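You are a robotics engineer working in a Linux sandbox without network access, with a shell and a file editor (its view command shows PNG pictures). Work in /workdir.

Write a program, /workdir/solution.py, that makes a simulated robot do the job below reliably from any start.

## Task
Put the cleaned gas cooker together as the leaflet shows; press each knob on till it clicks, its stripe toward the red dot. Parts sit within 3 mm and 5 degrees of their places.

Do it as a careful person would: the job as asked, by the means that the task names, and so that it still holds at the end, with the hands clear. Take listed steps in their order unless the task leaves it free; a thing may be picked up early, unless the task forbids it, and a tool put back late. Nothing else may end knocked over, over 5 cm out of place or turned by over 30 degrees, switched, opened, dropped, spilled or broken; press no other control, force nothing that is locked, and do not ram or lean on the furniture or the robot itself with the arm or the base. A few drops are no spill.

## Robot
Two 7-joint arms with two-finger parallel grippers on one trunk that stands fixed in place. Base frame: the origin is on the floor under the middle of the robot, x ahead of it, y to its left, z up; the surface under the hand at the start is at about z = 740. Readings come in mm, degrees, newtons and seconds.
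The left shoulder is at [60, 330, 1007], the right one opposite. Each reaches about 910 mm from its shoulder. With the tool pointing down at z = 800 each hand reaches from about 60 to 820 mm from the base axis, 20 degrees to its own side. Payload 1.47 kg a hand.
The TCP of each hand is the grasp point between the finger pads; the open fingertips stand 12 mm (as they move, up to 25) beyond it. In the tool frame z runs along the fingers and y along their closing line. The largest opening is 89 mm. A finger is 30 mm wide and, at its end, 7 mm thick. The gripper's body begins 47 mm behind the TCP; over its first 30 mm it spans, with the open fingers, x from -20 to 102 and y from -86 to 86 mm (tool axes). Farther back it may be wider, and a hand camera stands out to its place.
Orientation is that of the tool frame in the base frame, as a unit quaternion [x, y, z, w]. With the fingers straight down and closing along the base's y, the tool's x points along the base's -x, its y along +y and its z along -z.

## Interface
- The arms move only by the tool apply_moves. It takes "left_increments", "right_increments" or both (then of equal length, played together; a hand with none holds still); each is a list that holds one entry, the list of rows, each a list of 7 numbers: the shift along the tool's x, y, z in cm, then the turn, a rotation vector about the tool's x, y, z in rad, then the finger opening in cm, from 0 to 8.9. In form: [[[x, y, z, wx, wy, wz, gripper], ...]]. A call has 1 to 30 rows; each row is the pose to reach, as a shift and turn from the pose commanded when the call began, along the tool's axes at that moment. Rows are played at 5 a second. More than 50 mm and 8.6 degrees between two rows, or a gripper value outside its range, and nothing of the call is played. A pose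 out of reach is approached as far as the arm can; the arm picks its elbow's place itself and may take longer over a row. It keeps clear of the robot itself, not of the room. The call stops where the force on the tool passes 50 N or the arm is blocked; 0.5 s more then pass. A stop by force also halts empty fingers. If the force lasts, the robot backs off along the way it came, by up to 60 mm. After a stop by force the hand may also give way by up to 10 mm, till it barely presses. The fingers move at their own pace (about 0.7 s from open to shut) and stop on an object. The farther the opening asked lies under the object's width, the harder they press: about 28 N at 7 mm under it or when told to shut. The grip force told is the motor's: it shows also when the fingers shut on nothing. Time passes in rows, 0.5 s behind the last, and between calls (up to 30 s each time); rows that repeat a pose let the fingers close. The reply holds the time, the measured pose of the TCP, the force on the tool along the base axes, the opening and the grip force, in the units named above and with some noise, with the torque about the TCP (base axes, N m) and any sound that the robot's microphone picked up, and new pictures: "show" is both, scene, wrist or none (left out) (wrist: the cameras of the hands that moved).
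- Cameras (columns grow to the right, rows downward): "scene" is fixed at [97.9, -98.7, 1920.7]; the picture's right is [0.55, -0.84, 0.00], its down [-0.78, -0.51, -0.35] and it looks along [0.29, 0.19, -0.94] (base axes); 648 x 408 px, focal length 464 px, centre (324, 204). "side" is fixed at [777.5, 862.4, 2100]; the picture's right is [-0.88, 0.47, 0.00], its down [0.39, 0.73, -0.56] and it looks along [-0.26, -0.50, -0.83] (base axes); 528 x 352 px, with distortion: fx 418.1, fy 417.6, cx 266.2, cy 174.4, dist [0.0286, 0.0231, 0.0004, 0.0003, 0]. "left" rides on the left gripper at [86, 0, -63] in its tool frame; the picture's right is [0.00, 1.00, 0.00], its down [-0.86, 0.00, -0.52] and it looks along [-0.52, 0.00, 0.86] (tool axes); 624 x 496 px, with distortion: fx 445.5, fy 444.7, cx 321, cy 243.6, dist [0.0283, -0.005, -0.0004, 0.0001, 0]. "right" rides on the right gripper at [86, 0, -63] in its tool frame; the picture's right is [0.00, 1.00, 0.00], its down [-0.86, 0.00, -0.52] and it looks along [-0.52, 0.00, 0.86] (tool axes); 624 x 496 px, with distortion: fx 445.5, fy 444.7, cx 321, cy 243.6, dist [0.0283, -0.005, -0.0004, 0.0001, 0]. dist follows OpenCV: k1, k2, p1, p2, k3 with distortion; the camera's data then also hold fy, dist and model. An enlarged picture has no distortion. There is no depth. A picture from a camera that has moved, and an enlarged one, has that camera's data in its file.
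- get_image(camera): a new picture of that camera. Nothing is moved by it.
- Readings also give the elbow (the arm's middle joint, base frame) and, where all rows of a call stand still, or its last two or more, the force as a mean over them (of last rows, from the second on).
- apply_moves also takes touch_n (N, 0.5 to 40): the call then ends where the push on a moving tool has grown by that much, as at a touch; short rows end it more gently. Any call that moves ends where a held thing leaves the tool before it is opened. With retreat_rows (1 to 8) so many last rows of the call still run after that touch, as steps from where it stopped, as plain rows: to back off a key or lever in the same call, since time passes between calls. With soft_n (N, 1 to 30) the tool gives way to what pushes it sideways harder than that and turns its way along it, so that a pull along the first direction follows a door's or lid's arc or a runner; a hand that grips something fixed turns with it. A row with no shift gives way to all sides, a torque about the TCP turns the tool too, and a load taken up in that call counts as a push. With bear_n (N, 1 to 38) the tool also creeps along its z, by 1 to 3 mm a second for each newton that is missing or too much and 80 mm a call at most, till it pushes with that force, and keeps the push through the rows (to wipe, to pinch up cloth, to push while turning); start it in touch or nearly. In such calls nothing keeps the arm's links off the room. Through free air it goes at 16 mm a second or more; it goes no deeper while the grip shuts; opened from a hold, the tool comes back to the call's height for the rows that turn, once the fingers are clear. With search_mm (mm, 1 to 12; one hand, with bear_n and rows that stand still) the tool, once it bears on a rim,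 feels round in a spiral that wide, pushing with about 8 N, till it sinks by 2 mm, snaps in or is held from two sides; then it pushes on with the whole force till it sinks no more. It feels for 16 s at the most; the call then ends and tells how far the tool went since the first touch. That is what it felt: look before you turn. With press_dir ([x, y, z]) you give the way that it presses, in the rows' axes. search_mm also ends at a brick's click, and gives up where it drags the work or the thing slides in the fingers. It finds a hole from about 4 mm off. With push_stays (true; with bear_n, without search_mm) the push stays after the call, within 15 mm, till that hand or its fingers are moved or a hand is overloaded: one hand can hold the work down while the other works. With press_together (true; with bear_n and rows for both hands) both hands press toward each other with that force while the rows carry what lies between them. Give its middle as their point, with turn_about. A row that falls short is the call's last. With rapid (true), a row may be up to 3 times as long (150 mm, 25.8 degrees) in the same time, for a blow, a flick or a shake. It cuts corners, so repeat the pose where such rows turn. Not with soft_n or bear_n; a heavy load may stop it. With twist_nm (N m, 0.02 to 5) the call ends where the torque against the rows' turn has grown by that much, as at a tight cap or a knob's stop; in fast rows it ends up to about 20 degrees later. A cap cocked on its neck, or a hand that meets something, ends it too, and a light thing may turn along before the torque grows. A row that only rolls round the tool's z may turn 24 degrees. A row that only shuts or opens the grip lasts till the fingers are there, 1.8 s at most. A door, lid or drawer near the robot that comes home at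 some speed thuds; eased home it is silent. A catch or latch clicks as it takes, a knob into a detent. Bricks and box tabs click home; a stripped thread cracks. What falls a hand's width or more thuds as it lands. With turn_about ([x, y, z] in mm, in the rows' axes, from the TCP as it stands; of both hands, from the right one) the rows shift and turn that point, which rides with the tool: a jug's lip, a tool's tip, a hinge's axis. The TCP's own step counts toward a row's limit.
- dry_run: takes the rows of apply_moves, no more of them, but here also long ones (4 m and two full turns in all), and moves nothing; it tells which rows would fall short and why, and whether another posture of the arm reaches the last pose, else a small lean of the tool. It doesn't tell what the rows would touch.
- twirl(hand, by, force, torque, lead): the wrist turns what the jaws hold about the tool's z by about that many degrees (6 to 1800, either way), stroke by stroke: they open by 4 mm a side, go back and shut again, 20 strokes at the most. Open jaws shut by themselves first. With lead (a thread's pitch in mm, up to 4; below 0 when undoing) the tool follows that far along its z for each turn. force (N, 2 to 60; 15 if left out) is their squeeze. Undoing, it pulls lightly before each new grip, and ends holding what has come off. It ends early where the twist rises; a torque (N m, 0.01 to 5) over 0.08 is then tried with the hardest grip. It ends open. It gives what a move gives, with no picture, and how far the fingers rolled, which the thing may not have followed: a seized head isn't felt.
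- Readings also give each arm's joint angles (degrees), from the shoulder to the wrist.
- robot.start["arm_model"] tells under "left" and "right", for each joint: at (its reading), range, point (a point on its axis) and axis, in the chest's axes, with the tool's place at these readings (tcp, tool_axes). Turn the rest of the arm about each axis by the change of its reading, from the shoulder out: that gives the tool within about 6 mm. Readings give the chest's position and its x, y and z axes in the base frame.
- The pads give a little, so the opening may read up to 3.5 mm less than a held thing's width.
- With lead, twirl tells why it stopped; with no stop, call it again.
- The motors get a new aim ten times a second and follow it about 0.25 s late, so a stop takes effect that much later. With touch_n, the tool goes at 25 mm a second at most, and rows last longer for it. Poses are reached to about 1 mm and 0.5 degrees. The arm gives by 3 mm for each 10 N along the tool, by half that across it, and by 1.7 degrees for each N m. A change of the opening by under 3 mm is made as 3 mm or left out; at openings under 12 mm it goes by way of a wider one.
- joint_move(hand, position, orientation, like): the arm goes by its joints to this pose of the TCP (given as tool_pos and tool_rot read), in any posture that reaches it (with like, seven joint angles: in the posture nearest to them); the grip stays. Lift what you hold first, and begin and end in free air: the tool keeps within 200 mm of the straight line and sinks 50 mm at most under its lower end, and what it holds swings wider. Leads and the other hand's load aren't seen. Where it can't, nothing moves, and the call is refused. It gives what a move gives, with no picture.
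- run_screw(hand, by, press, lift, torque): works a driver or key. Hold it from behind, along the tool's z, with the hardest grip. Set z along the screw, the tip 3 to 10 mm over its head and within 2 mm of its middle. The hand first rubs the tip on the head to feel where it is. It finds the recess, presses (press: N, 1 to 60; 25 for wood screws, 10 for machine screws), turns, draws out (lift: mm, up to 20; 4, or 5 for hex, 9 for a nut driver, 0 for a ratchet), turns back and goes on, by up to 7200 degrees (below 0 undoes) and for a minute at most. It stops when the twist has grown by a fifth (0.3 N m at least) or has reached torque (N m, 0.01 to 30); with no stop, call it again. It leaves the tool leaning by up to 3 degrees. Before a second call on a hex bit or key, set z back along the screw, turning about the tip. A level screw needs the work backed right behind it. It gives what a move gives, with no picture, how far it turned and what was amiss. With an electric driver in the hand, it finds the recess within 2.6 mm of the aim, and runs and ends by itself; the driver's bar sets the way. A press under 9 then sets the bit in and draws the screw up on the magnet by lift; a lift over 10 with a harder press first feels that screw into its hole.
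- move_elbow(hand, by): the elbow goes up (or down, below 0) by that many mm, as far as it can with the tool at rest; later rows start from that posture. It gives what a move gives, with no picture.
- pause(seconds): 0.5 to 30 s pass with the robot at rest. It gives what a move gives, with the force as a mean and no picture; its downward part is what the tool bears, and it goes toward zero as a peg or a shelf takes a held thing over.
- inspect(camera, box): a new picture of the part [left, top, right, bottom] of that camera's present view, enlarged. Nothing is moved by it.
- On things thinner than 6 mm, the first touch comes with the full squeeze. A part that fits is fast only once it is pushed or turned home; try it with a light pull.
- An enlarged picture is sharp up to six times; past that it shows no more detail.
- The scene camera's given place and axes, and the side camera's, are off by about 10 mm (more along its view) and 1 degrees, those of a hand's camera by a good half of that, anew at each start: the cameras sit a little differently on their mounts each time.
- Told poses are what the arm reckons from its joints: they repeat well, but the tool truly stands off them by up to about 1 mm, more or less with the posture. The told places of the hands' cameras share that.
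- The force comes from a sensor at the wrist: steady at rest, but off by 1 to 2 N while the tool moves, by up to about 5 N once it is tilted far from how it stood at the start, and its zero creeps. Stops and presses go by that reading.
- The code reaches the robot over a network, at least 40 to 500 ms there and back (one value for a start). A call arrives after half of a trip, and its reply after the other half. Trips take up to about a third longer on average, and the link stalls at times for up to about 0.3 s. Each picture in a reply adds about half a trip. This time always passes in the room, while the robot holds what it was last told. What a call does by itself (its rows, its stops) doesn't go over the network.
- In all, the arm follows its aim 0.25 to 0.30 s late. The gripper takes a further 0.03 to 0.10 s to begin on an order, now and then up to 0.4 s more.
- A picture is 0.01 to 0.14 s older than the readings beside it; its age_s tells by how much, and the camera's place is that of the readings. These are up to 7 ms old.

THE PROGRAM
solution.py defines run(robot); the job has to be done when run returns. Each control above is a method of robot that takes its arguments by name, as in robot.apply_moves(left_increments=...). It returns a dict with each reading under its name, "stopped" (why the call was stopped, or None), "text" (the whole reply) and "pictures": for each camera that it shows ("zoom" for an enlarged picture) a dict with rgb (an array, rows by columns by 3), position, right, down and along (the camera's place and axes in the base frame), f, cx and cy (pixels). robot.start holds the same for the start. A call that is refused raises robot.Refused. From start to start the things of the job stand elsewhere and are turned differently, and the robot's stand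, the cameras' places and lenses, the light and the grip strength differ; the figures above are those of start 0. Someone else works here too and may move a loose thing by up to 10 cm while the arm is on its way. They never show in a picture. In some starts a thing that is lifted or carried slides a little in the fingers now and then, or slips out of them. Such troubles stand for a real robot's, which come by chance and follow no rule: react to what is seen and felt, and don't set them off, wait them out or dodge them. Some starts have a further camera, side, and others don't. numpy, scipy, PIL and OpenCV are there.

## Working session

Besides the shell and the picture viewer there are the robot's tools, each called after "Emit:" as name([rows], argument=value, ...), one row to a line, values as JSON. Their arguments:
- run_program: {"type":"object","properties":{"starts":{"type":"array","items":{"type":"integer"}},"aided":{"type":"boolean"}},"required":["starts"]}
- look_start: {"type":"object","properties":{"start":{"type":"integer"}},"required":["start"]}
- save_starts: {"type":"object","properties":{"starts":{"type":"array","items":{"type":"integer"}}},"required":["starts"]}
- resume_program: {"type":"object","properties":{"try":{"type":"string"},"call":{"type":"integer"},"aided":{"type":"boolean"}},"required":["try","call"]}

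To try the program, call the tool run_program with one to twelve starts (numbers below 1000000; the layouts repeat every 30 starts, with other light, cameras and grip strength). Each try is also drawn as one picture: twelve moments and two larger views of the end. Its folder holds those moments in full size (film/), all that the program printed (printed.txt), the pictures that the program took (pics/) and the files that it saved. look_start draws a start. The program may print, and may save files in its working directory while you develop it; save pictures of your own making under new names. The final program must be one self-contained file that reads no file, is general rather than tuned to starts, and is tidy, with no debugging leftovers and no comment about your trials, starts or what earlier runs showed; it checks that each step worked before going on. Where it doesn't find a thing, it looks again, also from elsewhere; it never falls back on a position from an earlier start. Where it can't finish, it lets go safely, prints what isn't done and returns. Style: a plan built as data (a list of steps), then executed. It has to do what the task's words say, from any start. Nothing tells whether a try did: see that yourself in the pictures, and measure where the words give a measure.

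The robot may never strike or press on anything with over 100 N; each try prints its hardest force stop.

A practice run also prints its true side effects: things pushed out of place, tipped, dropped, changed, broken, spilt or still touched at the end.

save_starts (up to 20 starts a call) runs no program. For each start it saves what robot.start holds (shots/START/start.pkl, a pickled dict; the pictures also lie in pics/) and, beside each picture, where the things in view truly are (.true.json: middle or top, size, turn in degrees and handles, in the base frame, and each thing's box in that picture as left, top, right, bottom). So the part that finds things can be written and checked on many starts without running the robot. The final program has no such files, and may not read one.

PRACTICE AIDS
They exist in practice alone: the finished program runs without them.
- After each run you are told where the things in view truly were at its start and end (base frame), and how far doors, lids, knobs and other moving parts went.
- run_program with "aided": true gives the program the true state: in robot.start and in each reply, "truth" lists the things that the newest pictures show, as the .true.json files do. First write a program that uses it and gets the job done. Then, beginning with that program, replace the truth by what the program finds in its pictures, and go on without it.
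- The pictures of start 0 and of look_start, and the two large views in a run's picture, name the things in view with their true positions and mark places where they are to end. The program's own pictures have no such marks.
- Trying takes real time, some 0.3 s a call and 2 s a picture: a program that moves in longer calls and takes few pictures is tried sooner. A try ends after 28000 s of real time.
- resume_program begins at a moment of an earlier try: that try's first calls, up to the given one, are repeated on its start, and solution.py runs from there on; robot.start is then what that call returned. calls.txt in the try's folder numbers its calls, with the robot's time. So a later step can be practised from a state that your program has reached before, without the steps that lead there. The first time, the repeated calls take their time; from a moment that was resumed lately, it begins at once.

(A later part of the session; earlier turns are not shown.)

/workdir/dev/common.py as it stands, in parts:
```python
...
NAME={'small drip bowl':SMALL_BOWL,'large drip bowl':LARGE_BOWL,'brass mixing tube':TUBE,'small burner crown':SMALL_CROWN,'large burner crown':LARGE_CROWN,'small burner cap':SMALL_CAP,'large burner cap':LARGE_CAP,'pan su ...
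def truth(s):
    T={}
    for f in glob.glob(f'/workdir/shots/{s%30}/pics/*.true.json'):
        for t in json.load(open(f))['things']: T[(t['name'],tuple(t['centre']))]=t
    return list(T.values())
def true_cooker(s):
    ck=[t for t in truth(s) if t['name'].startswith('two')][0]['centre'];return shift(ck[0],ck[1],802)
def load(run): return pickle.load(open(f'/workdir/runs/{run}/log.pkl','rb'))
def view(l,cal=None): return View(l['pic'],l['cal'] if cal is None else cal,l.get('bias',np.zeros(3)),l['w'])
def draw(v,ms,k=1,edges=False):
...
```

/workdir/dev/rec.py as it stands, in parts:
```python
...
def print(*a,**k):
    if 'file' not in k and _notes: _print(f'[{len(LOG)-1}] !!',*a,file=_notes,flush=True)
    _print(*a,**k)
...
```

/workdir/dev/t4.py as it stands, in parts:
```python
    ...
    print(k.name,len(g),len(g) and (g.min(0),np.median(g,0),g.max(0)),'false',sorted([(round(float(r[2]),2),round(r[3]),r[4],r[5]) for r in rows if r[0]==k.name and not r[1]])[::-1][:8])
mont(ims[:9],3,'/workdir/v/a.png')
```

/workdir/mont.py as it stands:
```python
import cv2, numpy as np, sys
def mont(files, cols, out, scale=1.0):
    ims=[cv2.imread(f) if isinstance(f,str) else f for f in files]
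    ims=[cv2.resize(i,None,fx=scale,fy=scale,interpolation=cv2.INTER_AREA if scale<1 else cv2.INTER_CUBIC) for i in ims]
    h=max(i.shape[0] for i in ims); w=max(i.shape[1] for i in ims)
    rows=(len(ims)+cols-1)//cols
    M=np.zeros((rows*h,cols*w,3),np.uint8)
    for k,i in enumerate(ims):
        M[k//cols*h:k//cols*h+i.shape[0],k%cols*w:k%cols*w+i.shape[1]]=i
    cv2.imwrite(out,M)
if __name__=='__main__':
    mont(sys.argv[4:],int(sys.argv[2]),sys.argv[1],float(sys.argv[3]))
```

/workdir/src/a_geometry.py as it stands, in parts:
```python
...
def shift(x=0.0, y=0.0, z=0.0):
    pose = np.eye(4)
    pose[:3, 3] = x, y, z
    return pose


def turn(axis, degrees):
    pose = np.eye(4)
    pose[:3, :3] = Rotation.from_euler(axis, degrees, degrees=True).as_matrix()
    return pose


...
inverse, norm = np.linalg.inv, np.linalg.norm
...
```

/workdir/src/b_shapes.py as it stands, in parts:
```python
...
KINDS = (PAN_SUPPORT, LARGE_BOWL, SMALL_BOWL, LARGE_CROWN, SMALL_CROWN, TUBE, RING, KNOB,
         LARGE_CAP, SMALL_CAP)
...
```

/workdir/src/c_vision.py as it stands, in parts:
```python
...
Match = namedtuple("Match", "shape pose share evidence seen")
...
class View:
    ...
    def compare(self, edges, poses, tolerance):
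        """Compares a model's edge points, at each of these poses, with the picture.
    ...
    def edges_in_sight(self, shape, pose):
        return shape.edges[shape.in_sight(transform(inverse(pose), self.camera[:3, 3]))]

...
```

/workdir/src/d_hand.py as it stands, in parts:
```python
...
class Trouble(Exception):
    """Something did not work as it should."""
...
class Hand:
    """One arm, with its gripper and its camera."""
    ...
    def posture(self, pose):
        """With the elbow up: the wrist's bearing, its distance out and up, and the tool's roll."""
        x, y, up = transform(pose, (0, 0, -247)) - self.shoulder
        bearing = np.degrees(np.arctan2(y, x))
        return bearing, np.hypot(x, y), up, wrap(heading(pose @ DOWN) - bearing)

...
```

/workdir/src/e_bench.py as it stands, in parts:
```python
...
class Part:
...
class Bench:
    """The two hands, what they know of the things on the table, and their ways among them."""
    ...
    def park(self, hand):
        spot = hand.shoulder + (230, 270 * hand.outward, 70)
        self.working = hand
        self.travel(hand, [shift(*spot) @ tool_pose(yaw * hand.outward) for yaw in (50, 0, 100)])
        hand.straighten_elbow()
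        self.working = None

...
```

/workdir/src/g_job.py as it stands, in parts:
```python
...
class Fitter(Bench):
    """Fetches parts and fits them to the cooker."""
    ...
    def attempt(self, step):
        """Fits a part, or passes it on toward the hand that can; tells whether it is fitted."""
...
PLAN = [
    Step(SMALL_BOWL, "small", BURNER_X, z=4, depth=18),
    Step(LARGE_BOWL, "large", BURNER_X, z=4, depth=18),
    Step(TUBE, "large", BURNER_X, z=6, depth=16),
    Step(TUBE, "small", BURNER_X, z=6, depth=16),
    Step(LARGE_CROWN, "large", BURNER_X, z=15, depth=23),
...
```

```bash
cd /workdir; cat runs/013_start0/notes.txt | cut -c1-260 | head -90
```

```text
[21] cooker [554.5  49.6 802.4] -0.11 {'small': 100, 'large': -100} [(array([ 1.4, -0.2, -8.9, -0. , -0.5,  0.6]), array([0., 0., 0.]), array([ 0. , -0.3,  0.2])), (array([-6.7,  1.6,  5.6, -0.6,  0.2, -0.1]), array([-1.9, -1.2, -0.1]), array([-1. , -0.6,  0.2
[21] option small drip bowl left True [495.2 346.8 740.4] 0
[22] see small drip bowl share 0.85 seen 0.89 [-0.3  0.3  0.   0.   0.  -0. ]
[23] see small drip bowl share 0.85 seen 0.84 [-0.3  0.4  0.   0.   0.  -0. ]
[23] gripped 5.6 [ 0.8  0.2  0.3  0.4 -0.2  0.2]
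[23] !! small drip bowl: the left hand found no way to its goal
[24] held small drip bowl share 0.85 seen 0.81 [-0.3  0.2 -0.5 -0.2 -0.1 -0. ]
[24] lowered [ 0.4 -0.2  0.6 -0.   0.  -0. ] [0.5, 0.0, -0.1]
[24] option small drip bowl left True [495.2 346.8 740.4] 0
[25] see small drip bowl share 0.86 seen 0.89 [-0. -0.  0.  0.  0. -0.]
[26] see small drip bowl share 0.84 seen 0.84 [ 0.1 -0.   0.   0.   0.  -0. ]
[26] gripped 5.6 [-0.9  0.3  0.4  0.  -0.1 -0.3]
[26] !! small drip bowl: the left hand found no way to its goal
[27] held small drip bowl share 0.88 seen 0.81 [ 0.6 -0.4  0.3 -1.1  1.  -0.6]
[27] lowered [-0.   0.5  0.5  0.   0.  -0. ] [0.7, 0.0, -0.3]
[27] option small drip bowl left True [495.2 346.8 740.4] 0
[28] see small drip bowl share 0.86 seen 0.88 [ 0.9  0.9  0.   0.   0.  -0. ]
[29] see small drip bowl share 0.85 seen 0.84 [-0.1 -0.1  0.   0.   0.  -0. ]
[29] gripped 5.6 [-0.3  0.1  0.1 -0.  -0.1  0.2]
[30] held small drip bowl share 0.86 seen 0.81 [ 0.1 -0.1  0.6 -1.   0.5 -0.5]
[30] lowered [ 0.3  0.2  0.1  0.1 -0.3 -0.1] [0.2, 0.1, 0.3]
[31] seat0 small drip bowl share 0.73 seen 0.88 [ 0.7 -0.   0.   0.   0.  -0. ]
[31] seat1 small drip bowl share 0.74 seen 0.88 [ 0.6 -0.2 -0.2 -0.1 -0.2 -0. ]
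[31] option large drip bowl right True [ 419.7 -261.4  740.4] 0
[32] see large drip bowl share 0.82 seen 0.89 [-0.4  0.9  0.   0.   0.  -0. ]
[33] see large drip bowl share 0.81 seen 0.88 [ 0.2  0.3  0.   0.   0.  -0. ]
[33] gripped 4.8 [-1.   0.1  0.1 -0.  -0.1 -0.1]
[34] held large drip bowl share 0.79 seen 0.80 [ 1.1 -0.4 -0.6  0.2  0.3 -0.3]
[34] lowered [-1.2  0.2  0.4 -0.1 -0.  -0.3] [-0.1, 0.2, 0.9]
[35] seat0 large drip bowl share 0.73 seen 0.89 [ 0.2 -0.   0.   0.   0.  -0. ]
[35] seat1 large drip bowl share 0.74 seen 0.89 [ 0.2 -0.1 -0.1 -0.   0.1 -0. ]
[35] option mixing tube right True [ 347.5 -126.8  740.4] 0.0
[36] see mixing tube share 0.84 seen 1.00 [-0.  -0.4  0.   0.   0.  -0. ]
[37] see mixing tube share 0.89 seen 1.00 [ 0.   0.1  0.   0.   0.  -0. ]
[37] gripped 19.6 [-0.4  0.  -0.2 -0.2  0.1 -0. ]
[38] held mixing tube share 0.91 seen 0.59 [-0.8 -0.  -0.7 -0.1  0.1  0.1]
[38] lowered [ 0.5  0.3  2.5 -0.1  0.1  0.1] [0.2, -0.3, 0.9]
[38] searched [-1.5 -0.3  3.7  0.1 -1.5  0.7] he right tool went since the first touch: [-2.6, -2.7, 1.1]
chest position: [-0.2, -0.1, 1006.9]
chest axes: [[1.0, -0.0001, 0.0001], [0.0001, 1.0, 0.0], [-0.0001, 0.0, 1.0]]
stopped in row 5 (right hand): it sank and bears again, or is held from two sides; the commanded pose is now the measured one
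[39] held mixing tube share 0.80 seen 0.58 [ 2.2  0.7 -2.8  1.2 -4.6  0.1]
[40] seat0 mixing tube share 0.78 seen 1.00 [-1.1 -0.1  0.   0.   0.  -0. ]
[40] seat1 mixing tube share 0.79 seen 1.00 [-1.1 -0.1 -0.4 -0.  -0.4  0. ]
[40] option mixing tube left True [381.6 255.1 740.4] 0.0
[41] see mixing tube share 0.81 seen 1.00 [-0.1 -0.3  0.   0.   0.   0. ]
[42] see mixing tube share 0.87 seen 1.00 [0.1 0.  0.  0.  0.  0. ]
[42] gripped 19.6 [ 0.3  0.   0.1 -0.   0.   0.2]
[43] held mixing tube share 0.87 seen 0.60 [-1.2  0.3 -1.1  0.   0.2  0.1]
[44] held mixing tube share 0.90 seen 0.60 [0.1 0.  0.1 0.  0.  0. ]
[44] lowered [ 0.1  0.3 -1.2  0.2  0.3 -0.1] [0.4, 0.1, 0.3]
[45] seat0 mixing tube share 0.73 seen 1.00 [0.9 0.2 0.  0.  0.  0. ]
[45] seat1 mixing tube share 0.74 seen 1.00 [ 0.5  0.3 -0.7  0.3 -0.1  0. ]
[45] option large burner crown left True [478.1 570.1 740.4] 0.0
[46] see large burner crown share 0.85 seen 1.00 [-0.2 -0.2  0.   0.   0.   0.1]
[47] see large burner crown share 0.86 seen 1.00 [-0.3  0.1  0.   0.   0.   0. ]
[47] gripped 58.0 [-0.5  0.   0.6 -0.1  0.2  0.1]
[48] held large burner crown share 0.81 seen 0.85 [-0.5  0.3 -0.5 -0.1 -0.  -0.1]
[48] lowered [ 0.6 -0.5  0.1  0.1 -0.1 -0.1] [0.6, -0.2, 0.4]
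[49] seat0 large burner crown share 0.86 seen 1.00 [ 0.8 -0.1  0.   0.   0.  -0.2]
[49] seat1 large burner crown share 0.87 seen 1.00 [ 0.5 -0.1 -0.5  0.  -0.  -0.2]
[49] option small burner crown right True [ 541.  -425.1  740.4] 1.0
[50] see small burner crown share 0.89 seen 1.00 [-0.3 -0.6  0.   0.   0.   0. ]
[51] see small burner crown share 0.88 seen 1.00 [ 0.2 -0.3  0.   0.   0.   0. ]
[51] gripped 50.8 [ 0.9 -0.  -0.   0.2 -0.2  0. ]
[52] held small burner crown share 0.84 seen 0.85 [-0.6  0.2 -0.7 -0.1  0.2 -0. ]
[52] lowered [ 1.   0.4  0.  -0.1 -0.2 -0.2] [0.1, -0.9, 1.4]
[53] seat0 small burner crown share 0.89 seen 1.00 [ 0.7  0.3  0.   0.   0.  -0.2]
[53] seat1 small burner crown share 0.91 seen 1.00 [ 0.4  0.3 -0.6 -0.  -0.  -0.2]
[53] option small burner cap right True [ 380.1 -400.5  740.4] 1.0
[54] see small burner cap share 0.80 seen 1.00 [ 0.3 -0.3  0.   0.   0.   0. ]
[55] see small burner cap share 0.80 seen 1.00 [-0.1  0.1  0.   0.   0.   0. ]
[55] gripped 50.8 [ 0.7 -0.  -0.2 -0.1 -0.1  0.3]
[55] !! small burner cap: stopped in row 10 (right hand): the held thing left the tool; the commanded pose is now the measured one
[56] option small burner cap right True [ 411.1 -321.8  740.4] 1.0
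[57] see small burner cap share 0.72 seen 1.00 [ 0.1 -0.1  0.   0.   0.   0. ]
[58] see small burner cap share 0.77 seen 1.00 [0.  0.2 0.  0.  0.  0. ]
[58] gripped 50.8 [-0.3 -0.  -0.   0.4  0.1 -0.4]
[59] held small burner cap share 0.92 seen 0.75 [-1.   0.1 -0.1  0.5 -4.4  0.1]
[60] held small burner cap share 0.79 seen 0.72 [ 0.3 -0.   0.3 -0.1 -0.5  0.1]
[60] lowered [ 0.2  0.7  0.5  0.2 -0.4  0.1] [0.1, -0.6, 1.3]
[61] seat0 small burner cap share 0.69 seen 1.00 [1.3 0.8 0.  0.  0.  0. ]
[61] seat1 small burner cap share 0.71 seen 1.00 [ 1.7  1.  -0.2  1.3 -1.5 -0. ]
[61] option large burner cap left True [390.7 612.7 740.4] 0.0
[62] see large burner cap share 0.51 seen 1.00 [-2.7 -0.2  0.   0.   0.  -0. ]
[63] see large burner cap share 0.76 seen 1.00 [ 2.1  0.2  0.   0.   0.  -0. ]
[63] gripped 58.8 [ 2.1  0.   0.7 -0.1 -0.2 -0. ]
[63] !! large burner cap: stopped in row 29 (left hand): the held thing left the tool; the commanded pose is now the measured one
[84] !! large burner cap: it was not found
[105] !! large burner cap: it was not found
```

View /workdir/runs/013_start0/film.png

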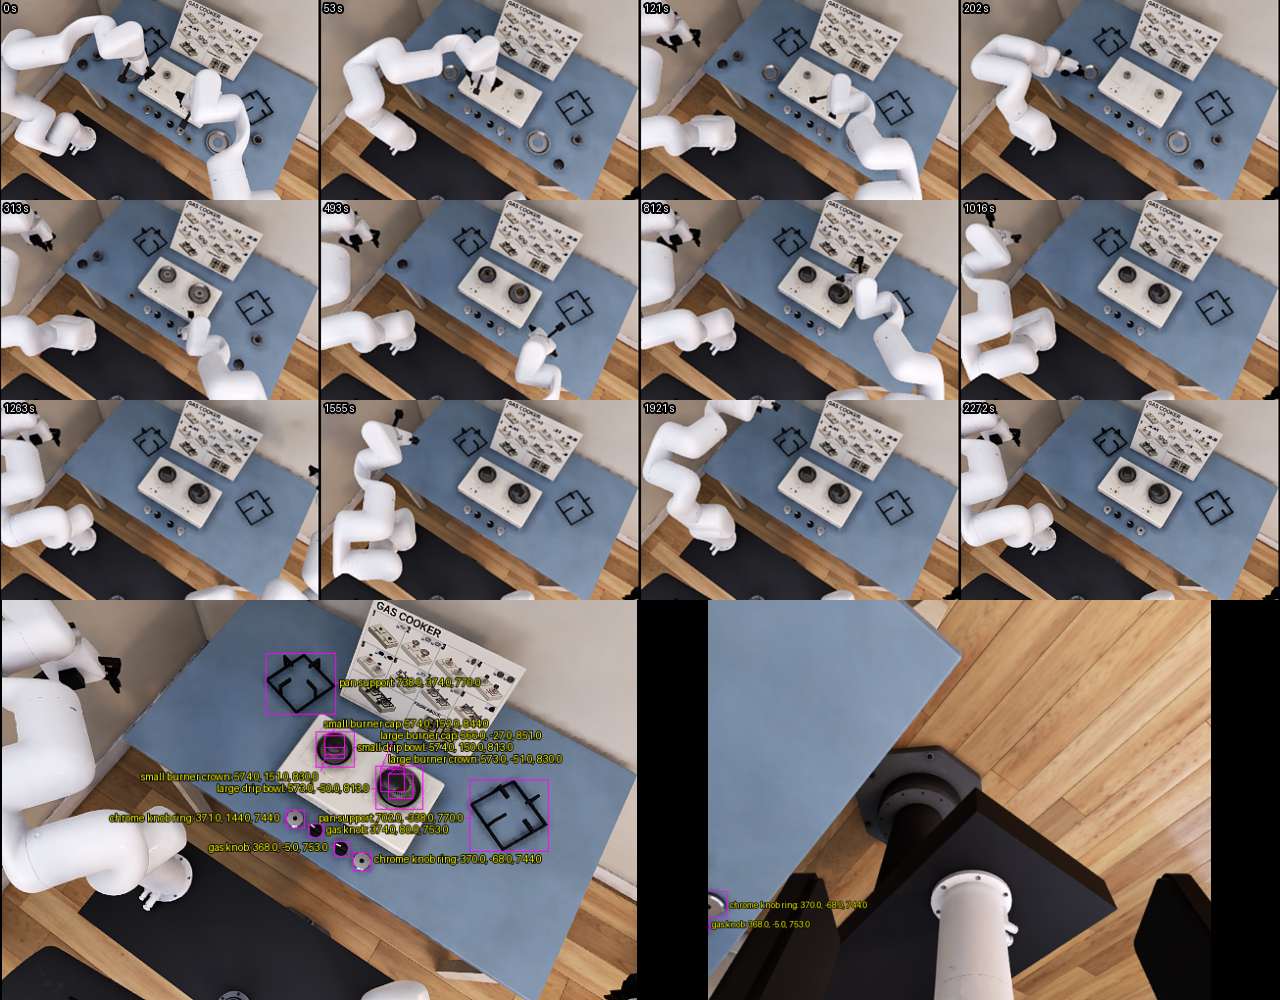

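```bash
cd /workdir && grep -n -i "left the tool" -B6 -A2 runs/013_start0/calls.txt | cut -c1-200; sed -n 1,3p runs/013_start0/calls.txt; cat > dev/show.py <<'EOF'
from common import *
run=sys.argv[1];L=load(run);SH={s.name:s for s in KINDS};ims=[]
for i in map(int,sys.argv[3:]):
    l=L[i];v=view(l);ms=[]
    for name,pose,exp,tag in l.get('matches',[])[-1:]:
        e=v.edges_in_sight(SH[name],pose);ag,sh=v.compare(e,pose,0.6)[:2];w=norm(e[:,3:],axis=1)
        ms.append(Match(SH[name],pose,ag@w/max(sh@w,1),0,0))
    a=draw(v,ms,edges='e' in sys.argv[2]) if 'r' not in sys.argv[2] else v.rgb[...,::-1].copy()
    cv2.putText(a,f"{i} {l['side'][0]} {l['by'][0]}",(5,20),0,0.6,(0,255,0),2);ims.append(a)
mont(ims,min(len(ims),3 if len(ims)<7 else 4),'/workdir/v/a.png',1 if len(ims)<7 else 0.75)
EOF
cd dev && python3 show.py 013_start0 n 38 39 55 59 62 63
```

```text
1 0.1 s dry_run
2 6.8 s apply_moves
3 9.1 s apply_moves
```

View /workdir/v/a.png

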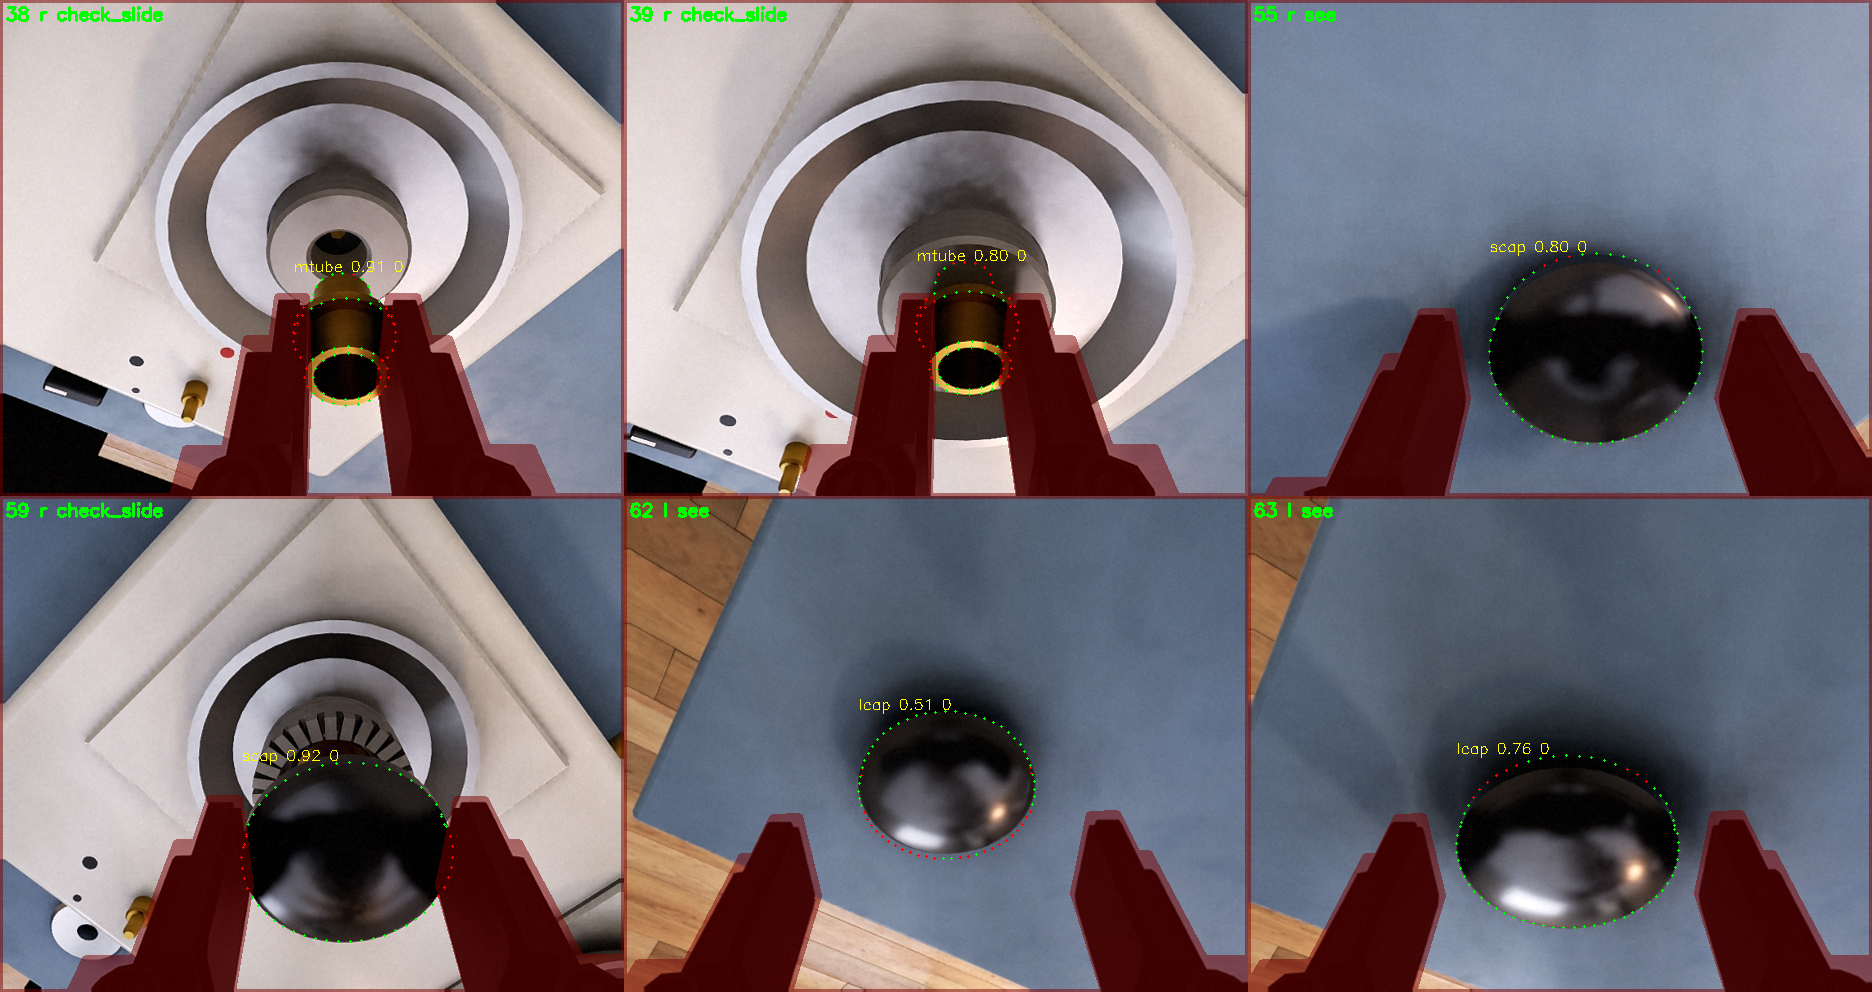

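```bash
cd /workdir && cat > dev/mock.py <<'EOF'
# planner test without vision or physics
from common import *
import builtins,types
def note(*a):
    if VERBOSE and a[0]=='option': print('  ',*a)
import common;common.note=note
VERBOSE=len(sys.argv)>2
class Fake:
    class Refused(Exception): pass
    def __init__(s,n): s.start=pickle.load(open(f'/workdir/shots/{n}/start.pkl','rb'))
def play(self,poses,**k):
    self.told=poses[-1];self.last={self.side+'_wrist_force':0,'text':''};return {'stopped':None,'heard':1}
Hand.play=play;Hand.can_follow=lambda s,p:True;Hand.straighten_elbow=lambda s:None
def so(self,o):
    self.ordered_opening=o;self.opening=o
Hand.set_opening=so
Fitter.see=lambda s,h,p,within:0
Fitter.check_slide=lambda s,h:False
def ch(s,h): h.opening=s.grip.width
Fitter.check_hold=ch
def lower(s,h,pose): h.told=pose@inverse(s.held.pose);return 0
Fitter.lower=lower
def cs(s,h,part,seat): part.pose,part.fitted=seat,True
Fitter.check_seat=cs
_route=Bench.route;N=[0]
def route(self,hand,goal,load=None):
    r=_route(self,hand,goal,load)
    if r is None: N[0]+=1
    if r is None and VERBOSE: print('     no route',np.round(hand.posture(hand.pose)),np.round(hand.posture(goal)),hand.pose[:3,3],goal[:3,3])
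    return r
Bench.route=route
for n in eval(sys.argv[1]):
    t0=time.time();N[0]=0
    f=Fitter(Fake(n));f.cooker=true_cooker(n);f.burner_y={'small':100,'large':-100}
    f.parts=[Part(NAME[t['name']],shift(*t['centre'][:2],740)@turn('z',t['yaw']+90)) for t in truth(n) if t['name'] in NAME]
    f.park(f.hands[0]);f.park(f.hands[1]);relay=0
    try:
        for st in PLAN:
            for k in range(4):
                if f.attempt(st): break
                relay+=1
            else: raise Trouble('relay loop')
        f.park(f.working)
        print(n,'ok relays',relay,'failed routes',N[0],round(time.time()-t0))
    except Trouble as e: print(n,'FAIL',st.shape.name,st.burner,e)
EOF
cd dev && python3 mock.py "[0]" v | head -50
```

```text
   option small drip bowl left True [495. 347. 740.] 0
   option large drip bowl right True [ 420. -262.  740.] 0
   option mixing tube right True [ 348. -127.  740.] 0.0
   option mixing tube left True [382. 255. 740.] 0.0
   option large burner crown left True [478. 570. 740.] 0.0
   option small burner crown right True [ 542. -425.  740.] 1.0
   option small burner cap right True [ 381. -400.  740.] 1.0
   option large burner cap left True [391. 613. 740.] 0.0
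   option pan support left True [738. 374. 740.] 0.0
   option pan support right True [ 702. -338.  740.] 0.0
   option knob ring right True [370. -68. 740.] 0.0
   option knob ring right True [371. 144. 740.] 0.0
   option knob right True [374.  80. 740.] 0.0
   option knob right True [368.  -5. 740.] 0.0
0 ok relays 0 failed routes 0 10
```

```bash
cd /workdir && wc -l src/*.py dev/*.py && cat src/a_geometry.py src/b_shapes.py
```

```text
   91 src/a_geometry.py
  158 src/b_shapes.py
  250 src/c_vision.py
  161 src/d_hand.py
  242 src/e_bench.py
   50 src/f_grips.py
  242 src/g_job.py
   25 dev/cal0.py
   30 dev/cal1.py
   27 dev/common.py
   25 dev/e1.py
   36 dev/e2.py
   28 dev/e3.py
   66 dev/e4.py
   21 dev/e5.py
   10 dev/e6.py
   18 dev/e7.py
   62 dev/lib0.py
    8 dev/look1.py
   37 dev/meas.py
   45 dev/mock.py
   52 dev/rec.py
   10 dev/show.py
   49 dev/t1.py
   23 dev/t2.py
   16 dev/t3.py
   26 dev/t4.py
   37 dev/vis0.py
 1845 total
"""Puts the two-ring gas cooker together in the order that its leaflet shows.

Each hand calibrates its camera on the dots of the cooker. Parts are found by matching
models of their edges to the hand cameras' pictures, and PLAN, at the end of this file,
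is then carried out step by step. Units are mm, degrees and newtons; a pose is a 4x4 matrix.
"""
import contextlib
import functools
import itertools
from collections import namedtuple
from dataclasses import dataclass

import cv2
import numpy as np
from scipy import ndimage, optimize
from scipy.spatial.transform import Rotation


# ---------------------------------------------------------------------------- poses

def shift(x=0.0, y=0.0, z=0.0):
    pose = np.eye(4)
    pose[:3, 3] = x, y, z
    return pose


def turn(axis, degrees):
    pose = np.eye(4)
    pose[:3, :3] = Rotation.from_euler(axis, degrees, degrees=True).as_matrix()
    return pose


def motion(vector):
    """The pose for a shift and a rotation vector (in degrees), given as six numbers."""
    pose = shift(*vector[:3])
    pose[:3, :3] = Rotation.from_rotvec(np.radians(vector[3:6])).as_matrix()
    return pose


def between(start, end):
    """The six numbers of the motion from one pose to another, in the axes of the first."""
    step = inverse(start) @ end
    return np.r_[step[:3, 3], np.degrees(Rotation.from_matrix(step[:3, :3]).as_rotvec())]


def apart(first, second):
    """The distance and the angle between two poses."""
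    step = between(first, second)
    return norm(step[:3]), norm(step[3:])


def transform(pose, points):
    return np.asarray(points, float) @ pose[:3, :3].T + pose[:3, 3]


def heading(pose):
    """How far a pose that stands about upright is turned round the vertical."""
    return np.degrees(np.arctan2(pose[1, 0] - pose[0, 1], pose[0, 0] + pose[1, 1]))


def wrap(degrees):
    return (degrees + 180) % 360 - 180


def grid(*axes):
    """All combinations of the values along each axis, one to a row."""
    return np.stack(np.meshgrid(*axes, indexing="ij"), -1).reshape(-1, len(axes)).astype(float)


def span(half, step):
    """Values from -half to half, with zero among them."""
    count = int(round(half / step))
    return np.arange(-count, count + 1) * step


def level_poses(spots, turns):
    """Upright poses at all these spots, each turned by each of these angles."""
    poses = np.tile([turn("z", angle) for angle in turns], (len(spots), 1, 1, 1))
    poses[..., :3, 3] = np.asarray(spots)[:, None]
    return poses.reshape(-1, 4, 4)


def lean(pose):
    """How far a pose is from upright."""
    return np.degrees(np.arccos(np.clip(pose[2, 2], -1, 1)))


inverse, norm = np.linalg.inv, np.linalg.norm
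DOWN = turn("x", 180)


# --------------------------------------------------------------------------- shapes

def circle(radius, z):
    """An edge as rows of a point and the piece of edge that this point stands for."""
    count = max(16, int(2 * radius))
    angles = np.arange(count) * 2 * np.pi / count
    x, y, flat = radius * np.cos(angles), radius * np.sin(angles), np.zeros(count)
    return np.c_[x, y, flat + z, np.c_[-y, x, flat] * 2 * np.pi / count]


def line(start, end, spacing=6.0):
    along = np.subtract(end, start)
    count = int(np.ceil(norm(along) / spacing))
    points = start + np.outer((np.arange(count) + 0.5) / count, along)
    return np.c_[points, np.tile(along / count, (count, 1))]


def rectangle(low, high, z, spacing):
    corners = [(*low, z), (high[0], low[1], z), (*high, z), (low[0], high[1], z)]
    return np.vstack([line(corners[i - 1], corners[i], spacing) for i in range(4)])


def box_edges(low, high):
    corners = grid(*zip(low, high))
    return np.vstack([line(a, b) for a, b in itertools.combinations(corners, 2)
                      if np.count_nonzero(a - b) == 1 and norm(a - b) > 9])


def box_distance(low, high, points):
    beyond = np.maximum(np.subtract(low, points), np.subtract(points, high))
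    return norm(np.maximum(beyond, 0), axis=-1) + np.minimum(beyond.max(-1), 0)


class Shape:
    """A solid, made of a turned profile and of boxes, and the edges that it shows.

    The origin is the middle of the underside. Creases show wherever they are in sight,
    contours only against the background. Turned by its period, the shape is the same again;
    the period of a round shape is 0. Of its shades, the first points look darker than the second.
    """

    def __init__(self, name, profile=(), boxes=(), creases=(), contours=(), period=0, shades=()):
        self.name, self.boxes, self.period = name, boxes, period
        self.shades = [points[::1 + len(points) // 20, :3] for points in shades]
        self.edges = np.vstack([*creases, *contours])
        self.is_contour = np.arange(len(self.edges)) >= sum(map(len, creases))
        self.lengths = norm(self.edges[:, 3:], axis=1)
        self.radius = norm(self.edges[:, :2], axis=1).max()
        self.height = max([z for _, z in profile] + [high[2] for _, high in boxes])
        self.section = None
        if profile:
            outline = np.float32([(r or -50, z) for r, z in profile])
            self.section = np.array([[-cv2.pointPolygonTest(outline, (r / 2, z / 2 - 5), True)
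                                      for z in range(100)] for r in range(140)])
        from_above = self.in_sight(np.array([0, 0, 1000.0]))
        self.plan_edges = np.random.default_rng(0).permutation(self.edges[from_above])[:64]

    def distance(self, points):
        """How far these points are outside the solid; below zero inside it."""
        distances = [box_distance(low, high, points) for low, high in self.boxes]
        if self.section is not None:
            cell = np.stack([2 * norm(points[..., :2], axis=-1), 2 * points[..., 2] + 10], -1)
            inner = np.clip(cell, 0, np.subtract(self.section.shape, 1))
            near = ndimage.map_coordinates(self.section, np.moveaxis(inner, -1, 0), order=1)
            distances.append(near + norm(cell - inner, axis=-1) / 2)
        return np.min(distances, axis=0)

    def in_sight(self, eye):
        """Which edge points show to an eye at this place in the shape's own axes."""
        rays = eye - self.edges[:, :3]
        rays /= norm(rays, axis=1, keepdims=True)
        steps = np.geomspace(1, 1.5 * self.height + 10, 18)
        samples = self.edges[:, None, :3] + rays[:, None] * np.r_[steps, -steps][:, None]
        before, behind = np.split(self.distance(samples) < -0.3, 2, axis=1)
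        return ~(before.any(axis=1) | behind.any(axis=1) & self.is_contour)


def bowl(name, rim, hole):
    creases = [(rim, 15), (rim - 4, 15), (rim - 14, 3), (hole, 3)]
    profile = [*creases, (hole, 0), (rim - 10, 0)]
    return Shape(name, profile, creases=[circle(*at) for at in creases])


def crown(name, radius, teeth):
    profile = [(radius, 26), (radius - 7, 26), (radius - 7, 10), (14.3, 10), (14.3, 0), (radius, 0)]
    tooth = rectangle((radius - 7, -1.8), (radius, 1.8), 26, spacing=3.6)
    turns = [turn("z", angle) for angle in np.arange(teeth) * 360 / teeth]
    tops = [transform(each, tooth.reshape(-1, 2, 3)).reshape(-1, 6) for each in turns]
    return Shape(name, profile, creases=[*tops, circle(14.3, 10)], contours=[circle(radius, 0)],
                 period=360 / teeth)


def cap(name, radius):
    profile = [(0, 15.5), (radius / 2, 14.6), (radius, 12), (radius, 7),
               (radius - 8, 7), (radius - 8, 0), (0, 0)]
    return Shape(name, profile, contours=[circle(radius, 12), circle(radius, 7)],
                 shades=[circle(0.8 * radius, 13), circle(1.35 * radius, 6)])


def tube():
    profile = [(8, 32), (10, 32), (10, 19), (13.5, 19), (13.5, 16), (8.5, 16), (8.5, 0),
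               (6.5, 0), (6.5, 19), (8, 19)]
    return Shape("mixing tube", profile, creases=[circle(8, 32), circle(10, 32), circle(13.5, 19)],
                 contours=[circle(13.5, 16), circle(8.5, 1)])


def ring():
    creases = [(24, 5.5), (21.5, 8), (6.3, 8)]
    return Shape("knob ring", [*creases, (6.3, 0), (24, 0)],
                 creases=[circle(*at) for at in creases])


def knob():
    """The stripe lies along x."""
    ridge = (-17, -5.4, 10), (17, 5.4, 26.5)
    black = np.vstack([circle(12, 11), line((-15, 0, 27), (0, 0, 27), 2)])
    light = np.vstack([circle(27, 6), line((4, 0, 27), (14.5, 0, 27), 0.2)])
    return Shape("knob", [(0, 11), (17.8, 11), (17.8, 0), (0, 0)], [ridge],
                 creases=[rectangle((3, -1.7), (15.5, 1.7), 27, spacing=1.7)],
                 contours=[circle(17.8, 11), circle(17.8, 0), box_edges(*ridge)],
                 period=360, shades=[black, light])


def pan_support():
    side = [((69, -76, 0), (76, 76, 7)), ((68, -4, 7), (76, 4, 47)), ((34, -4, 47), (76, 4, 60))]
    boxes = [np.sort(transform(turn("z", angle), box).round(3), axis=0)
             for angle in range(0, 360, 90) for box in side]
    return Shape("pan support", boxes=boxes, contours=[box_edges(*box) for box in boxes], period=90)


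def burner_boss(name, radius):
    creases = [(radius, 16.5), (radius - 1.5, 18), (10.7, 18), (9.2, 16.5)]
    return Shape(name, [*creases, (9.2, 0), (radius, 0)],
                 creases=[circle(*at) for at in creases], contours=[circle(radius, 0)])


SMALL_BOWL, LARGE_BOWL = bowl("small drip bowl", 52, 21.5), bowl("large drip bowl", 61, 25)
SMALL_CROWN = crown("small burner crown", 25.5, teeth=28)
LARGE_CROWN = crown("large burner crown", 29.5, teeth=32)
SMALL_CAP, LARGE_CAP = cap("small burner cap", 25.5), cap("large burner cap", 29.5)
TUBE, RING, KNOB, PAN_SUPPORT = tube(), ring(), knob(), pan_support()
BOSSES = {"small": burner_boss("small boss", 20.5), "large": burner_boss("large boss", 24)}
KINDS = (PAN_SUPPORT, LARGE_BOWL, SMALL_BOWL, LARGE_CROWN, SMALL_CROWN, TUBE, RING, KNOB,
         LARGE_CAP, SMALL_CAP)

# The cooker's origin is the middle of its top; x points from the knobs to the burners.
COOKER_HEIGHT, BURNER_X, SPINDLE_X, BURNER_Y = 62, 18, -94, 100
PLATE_TOP = 4
FREE_SPOT = -92, 0
COOKER_BODY = (-125, -200, -COOKER_HEIGHT), (125, 200, 0)
COOKER = Shape("cooker", contours=[box_edges(*COOKER_BODY)], boxes=[COOKER_BODY] + [
    ((x - half, y - half, 0), (x + half, y + half, top)) for y in (BURNER_Y, -BURNER_Y)
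    for x, half, top in ((BURNER_X, 68.5, PLATE_TOP), (BURNER_X, 20, 22), (SPINDLE_X, 4, 19))])
DOTS = np.array([(x, y + side, 0) for side in (BURNER_Y, -BURNER_Y)
                 for x, y in ((-64.5, 0), (-94, 31), (-113, 22.9))])
DOT_IS_RED = np.array([True, False, False] * 2)
```

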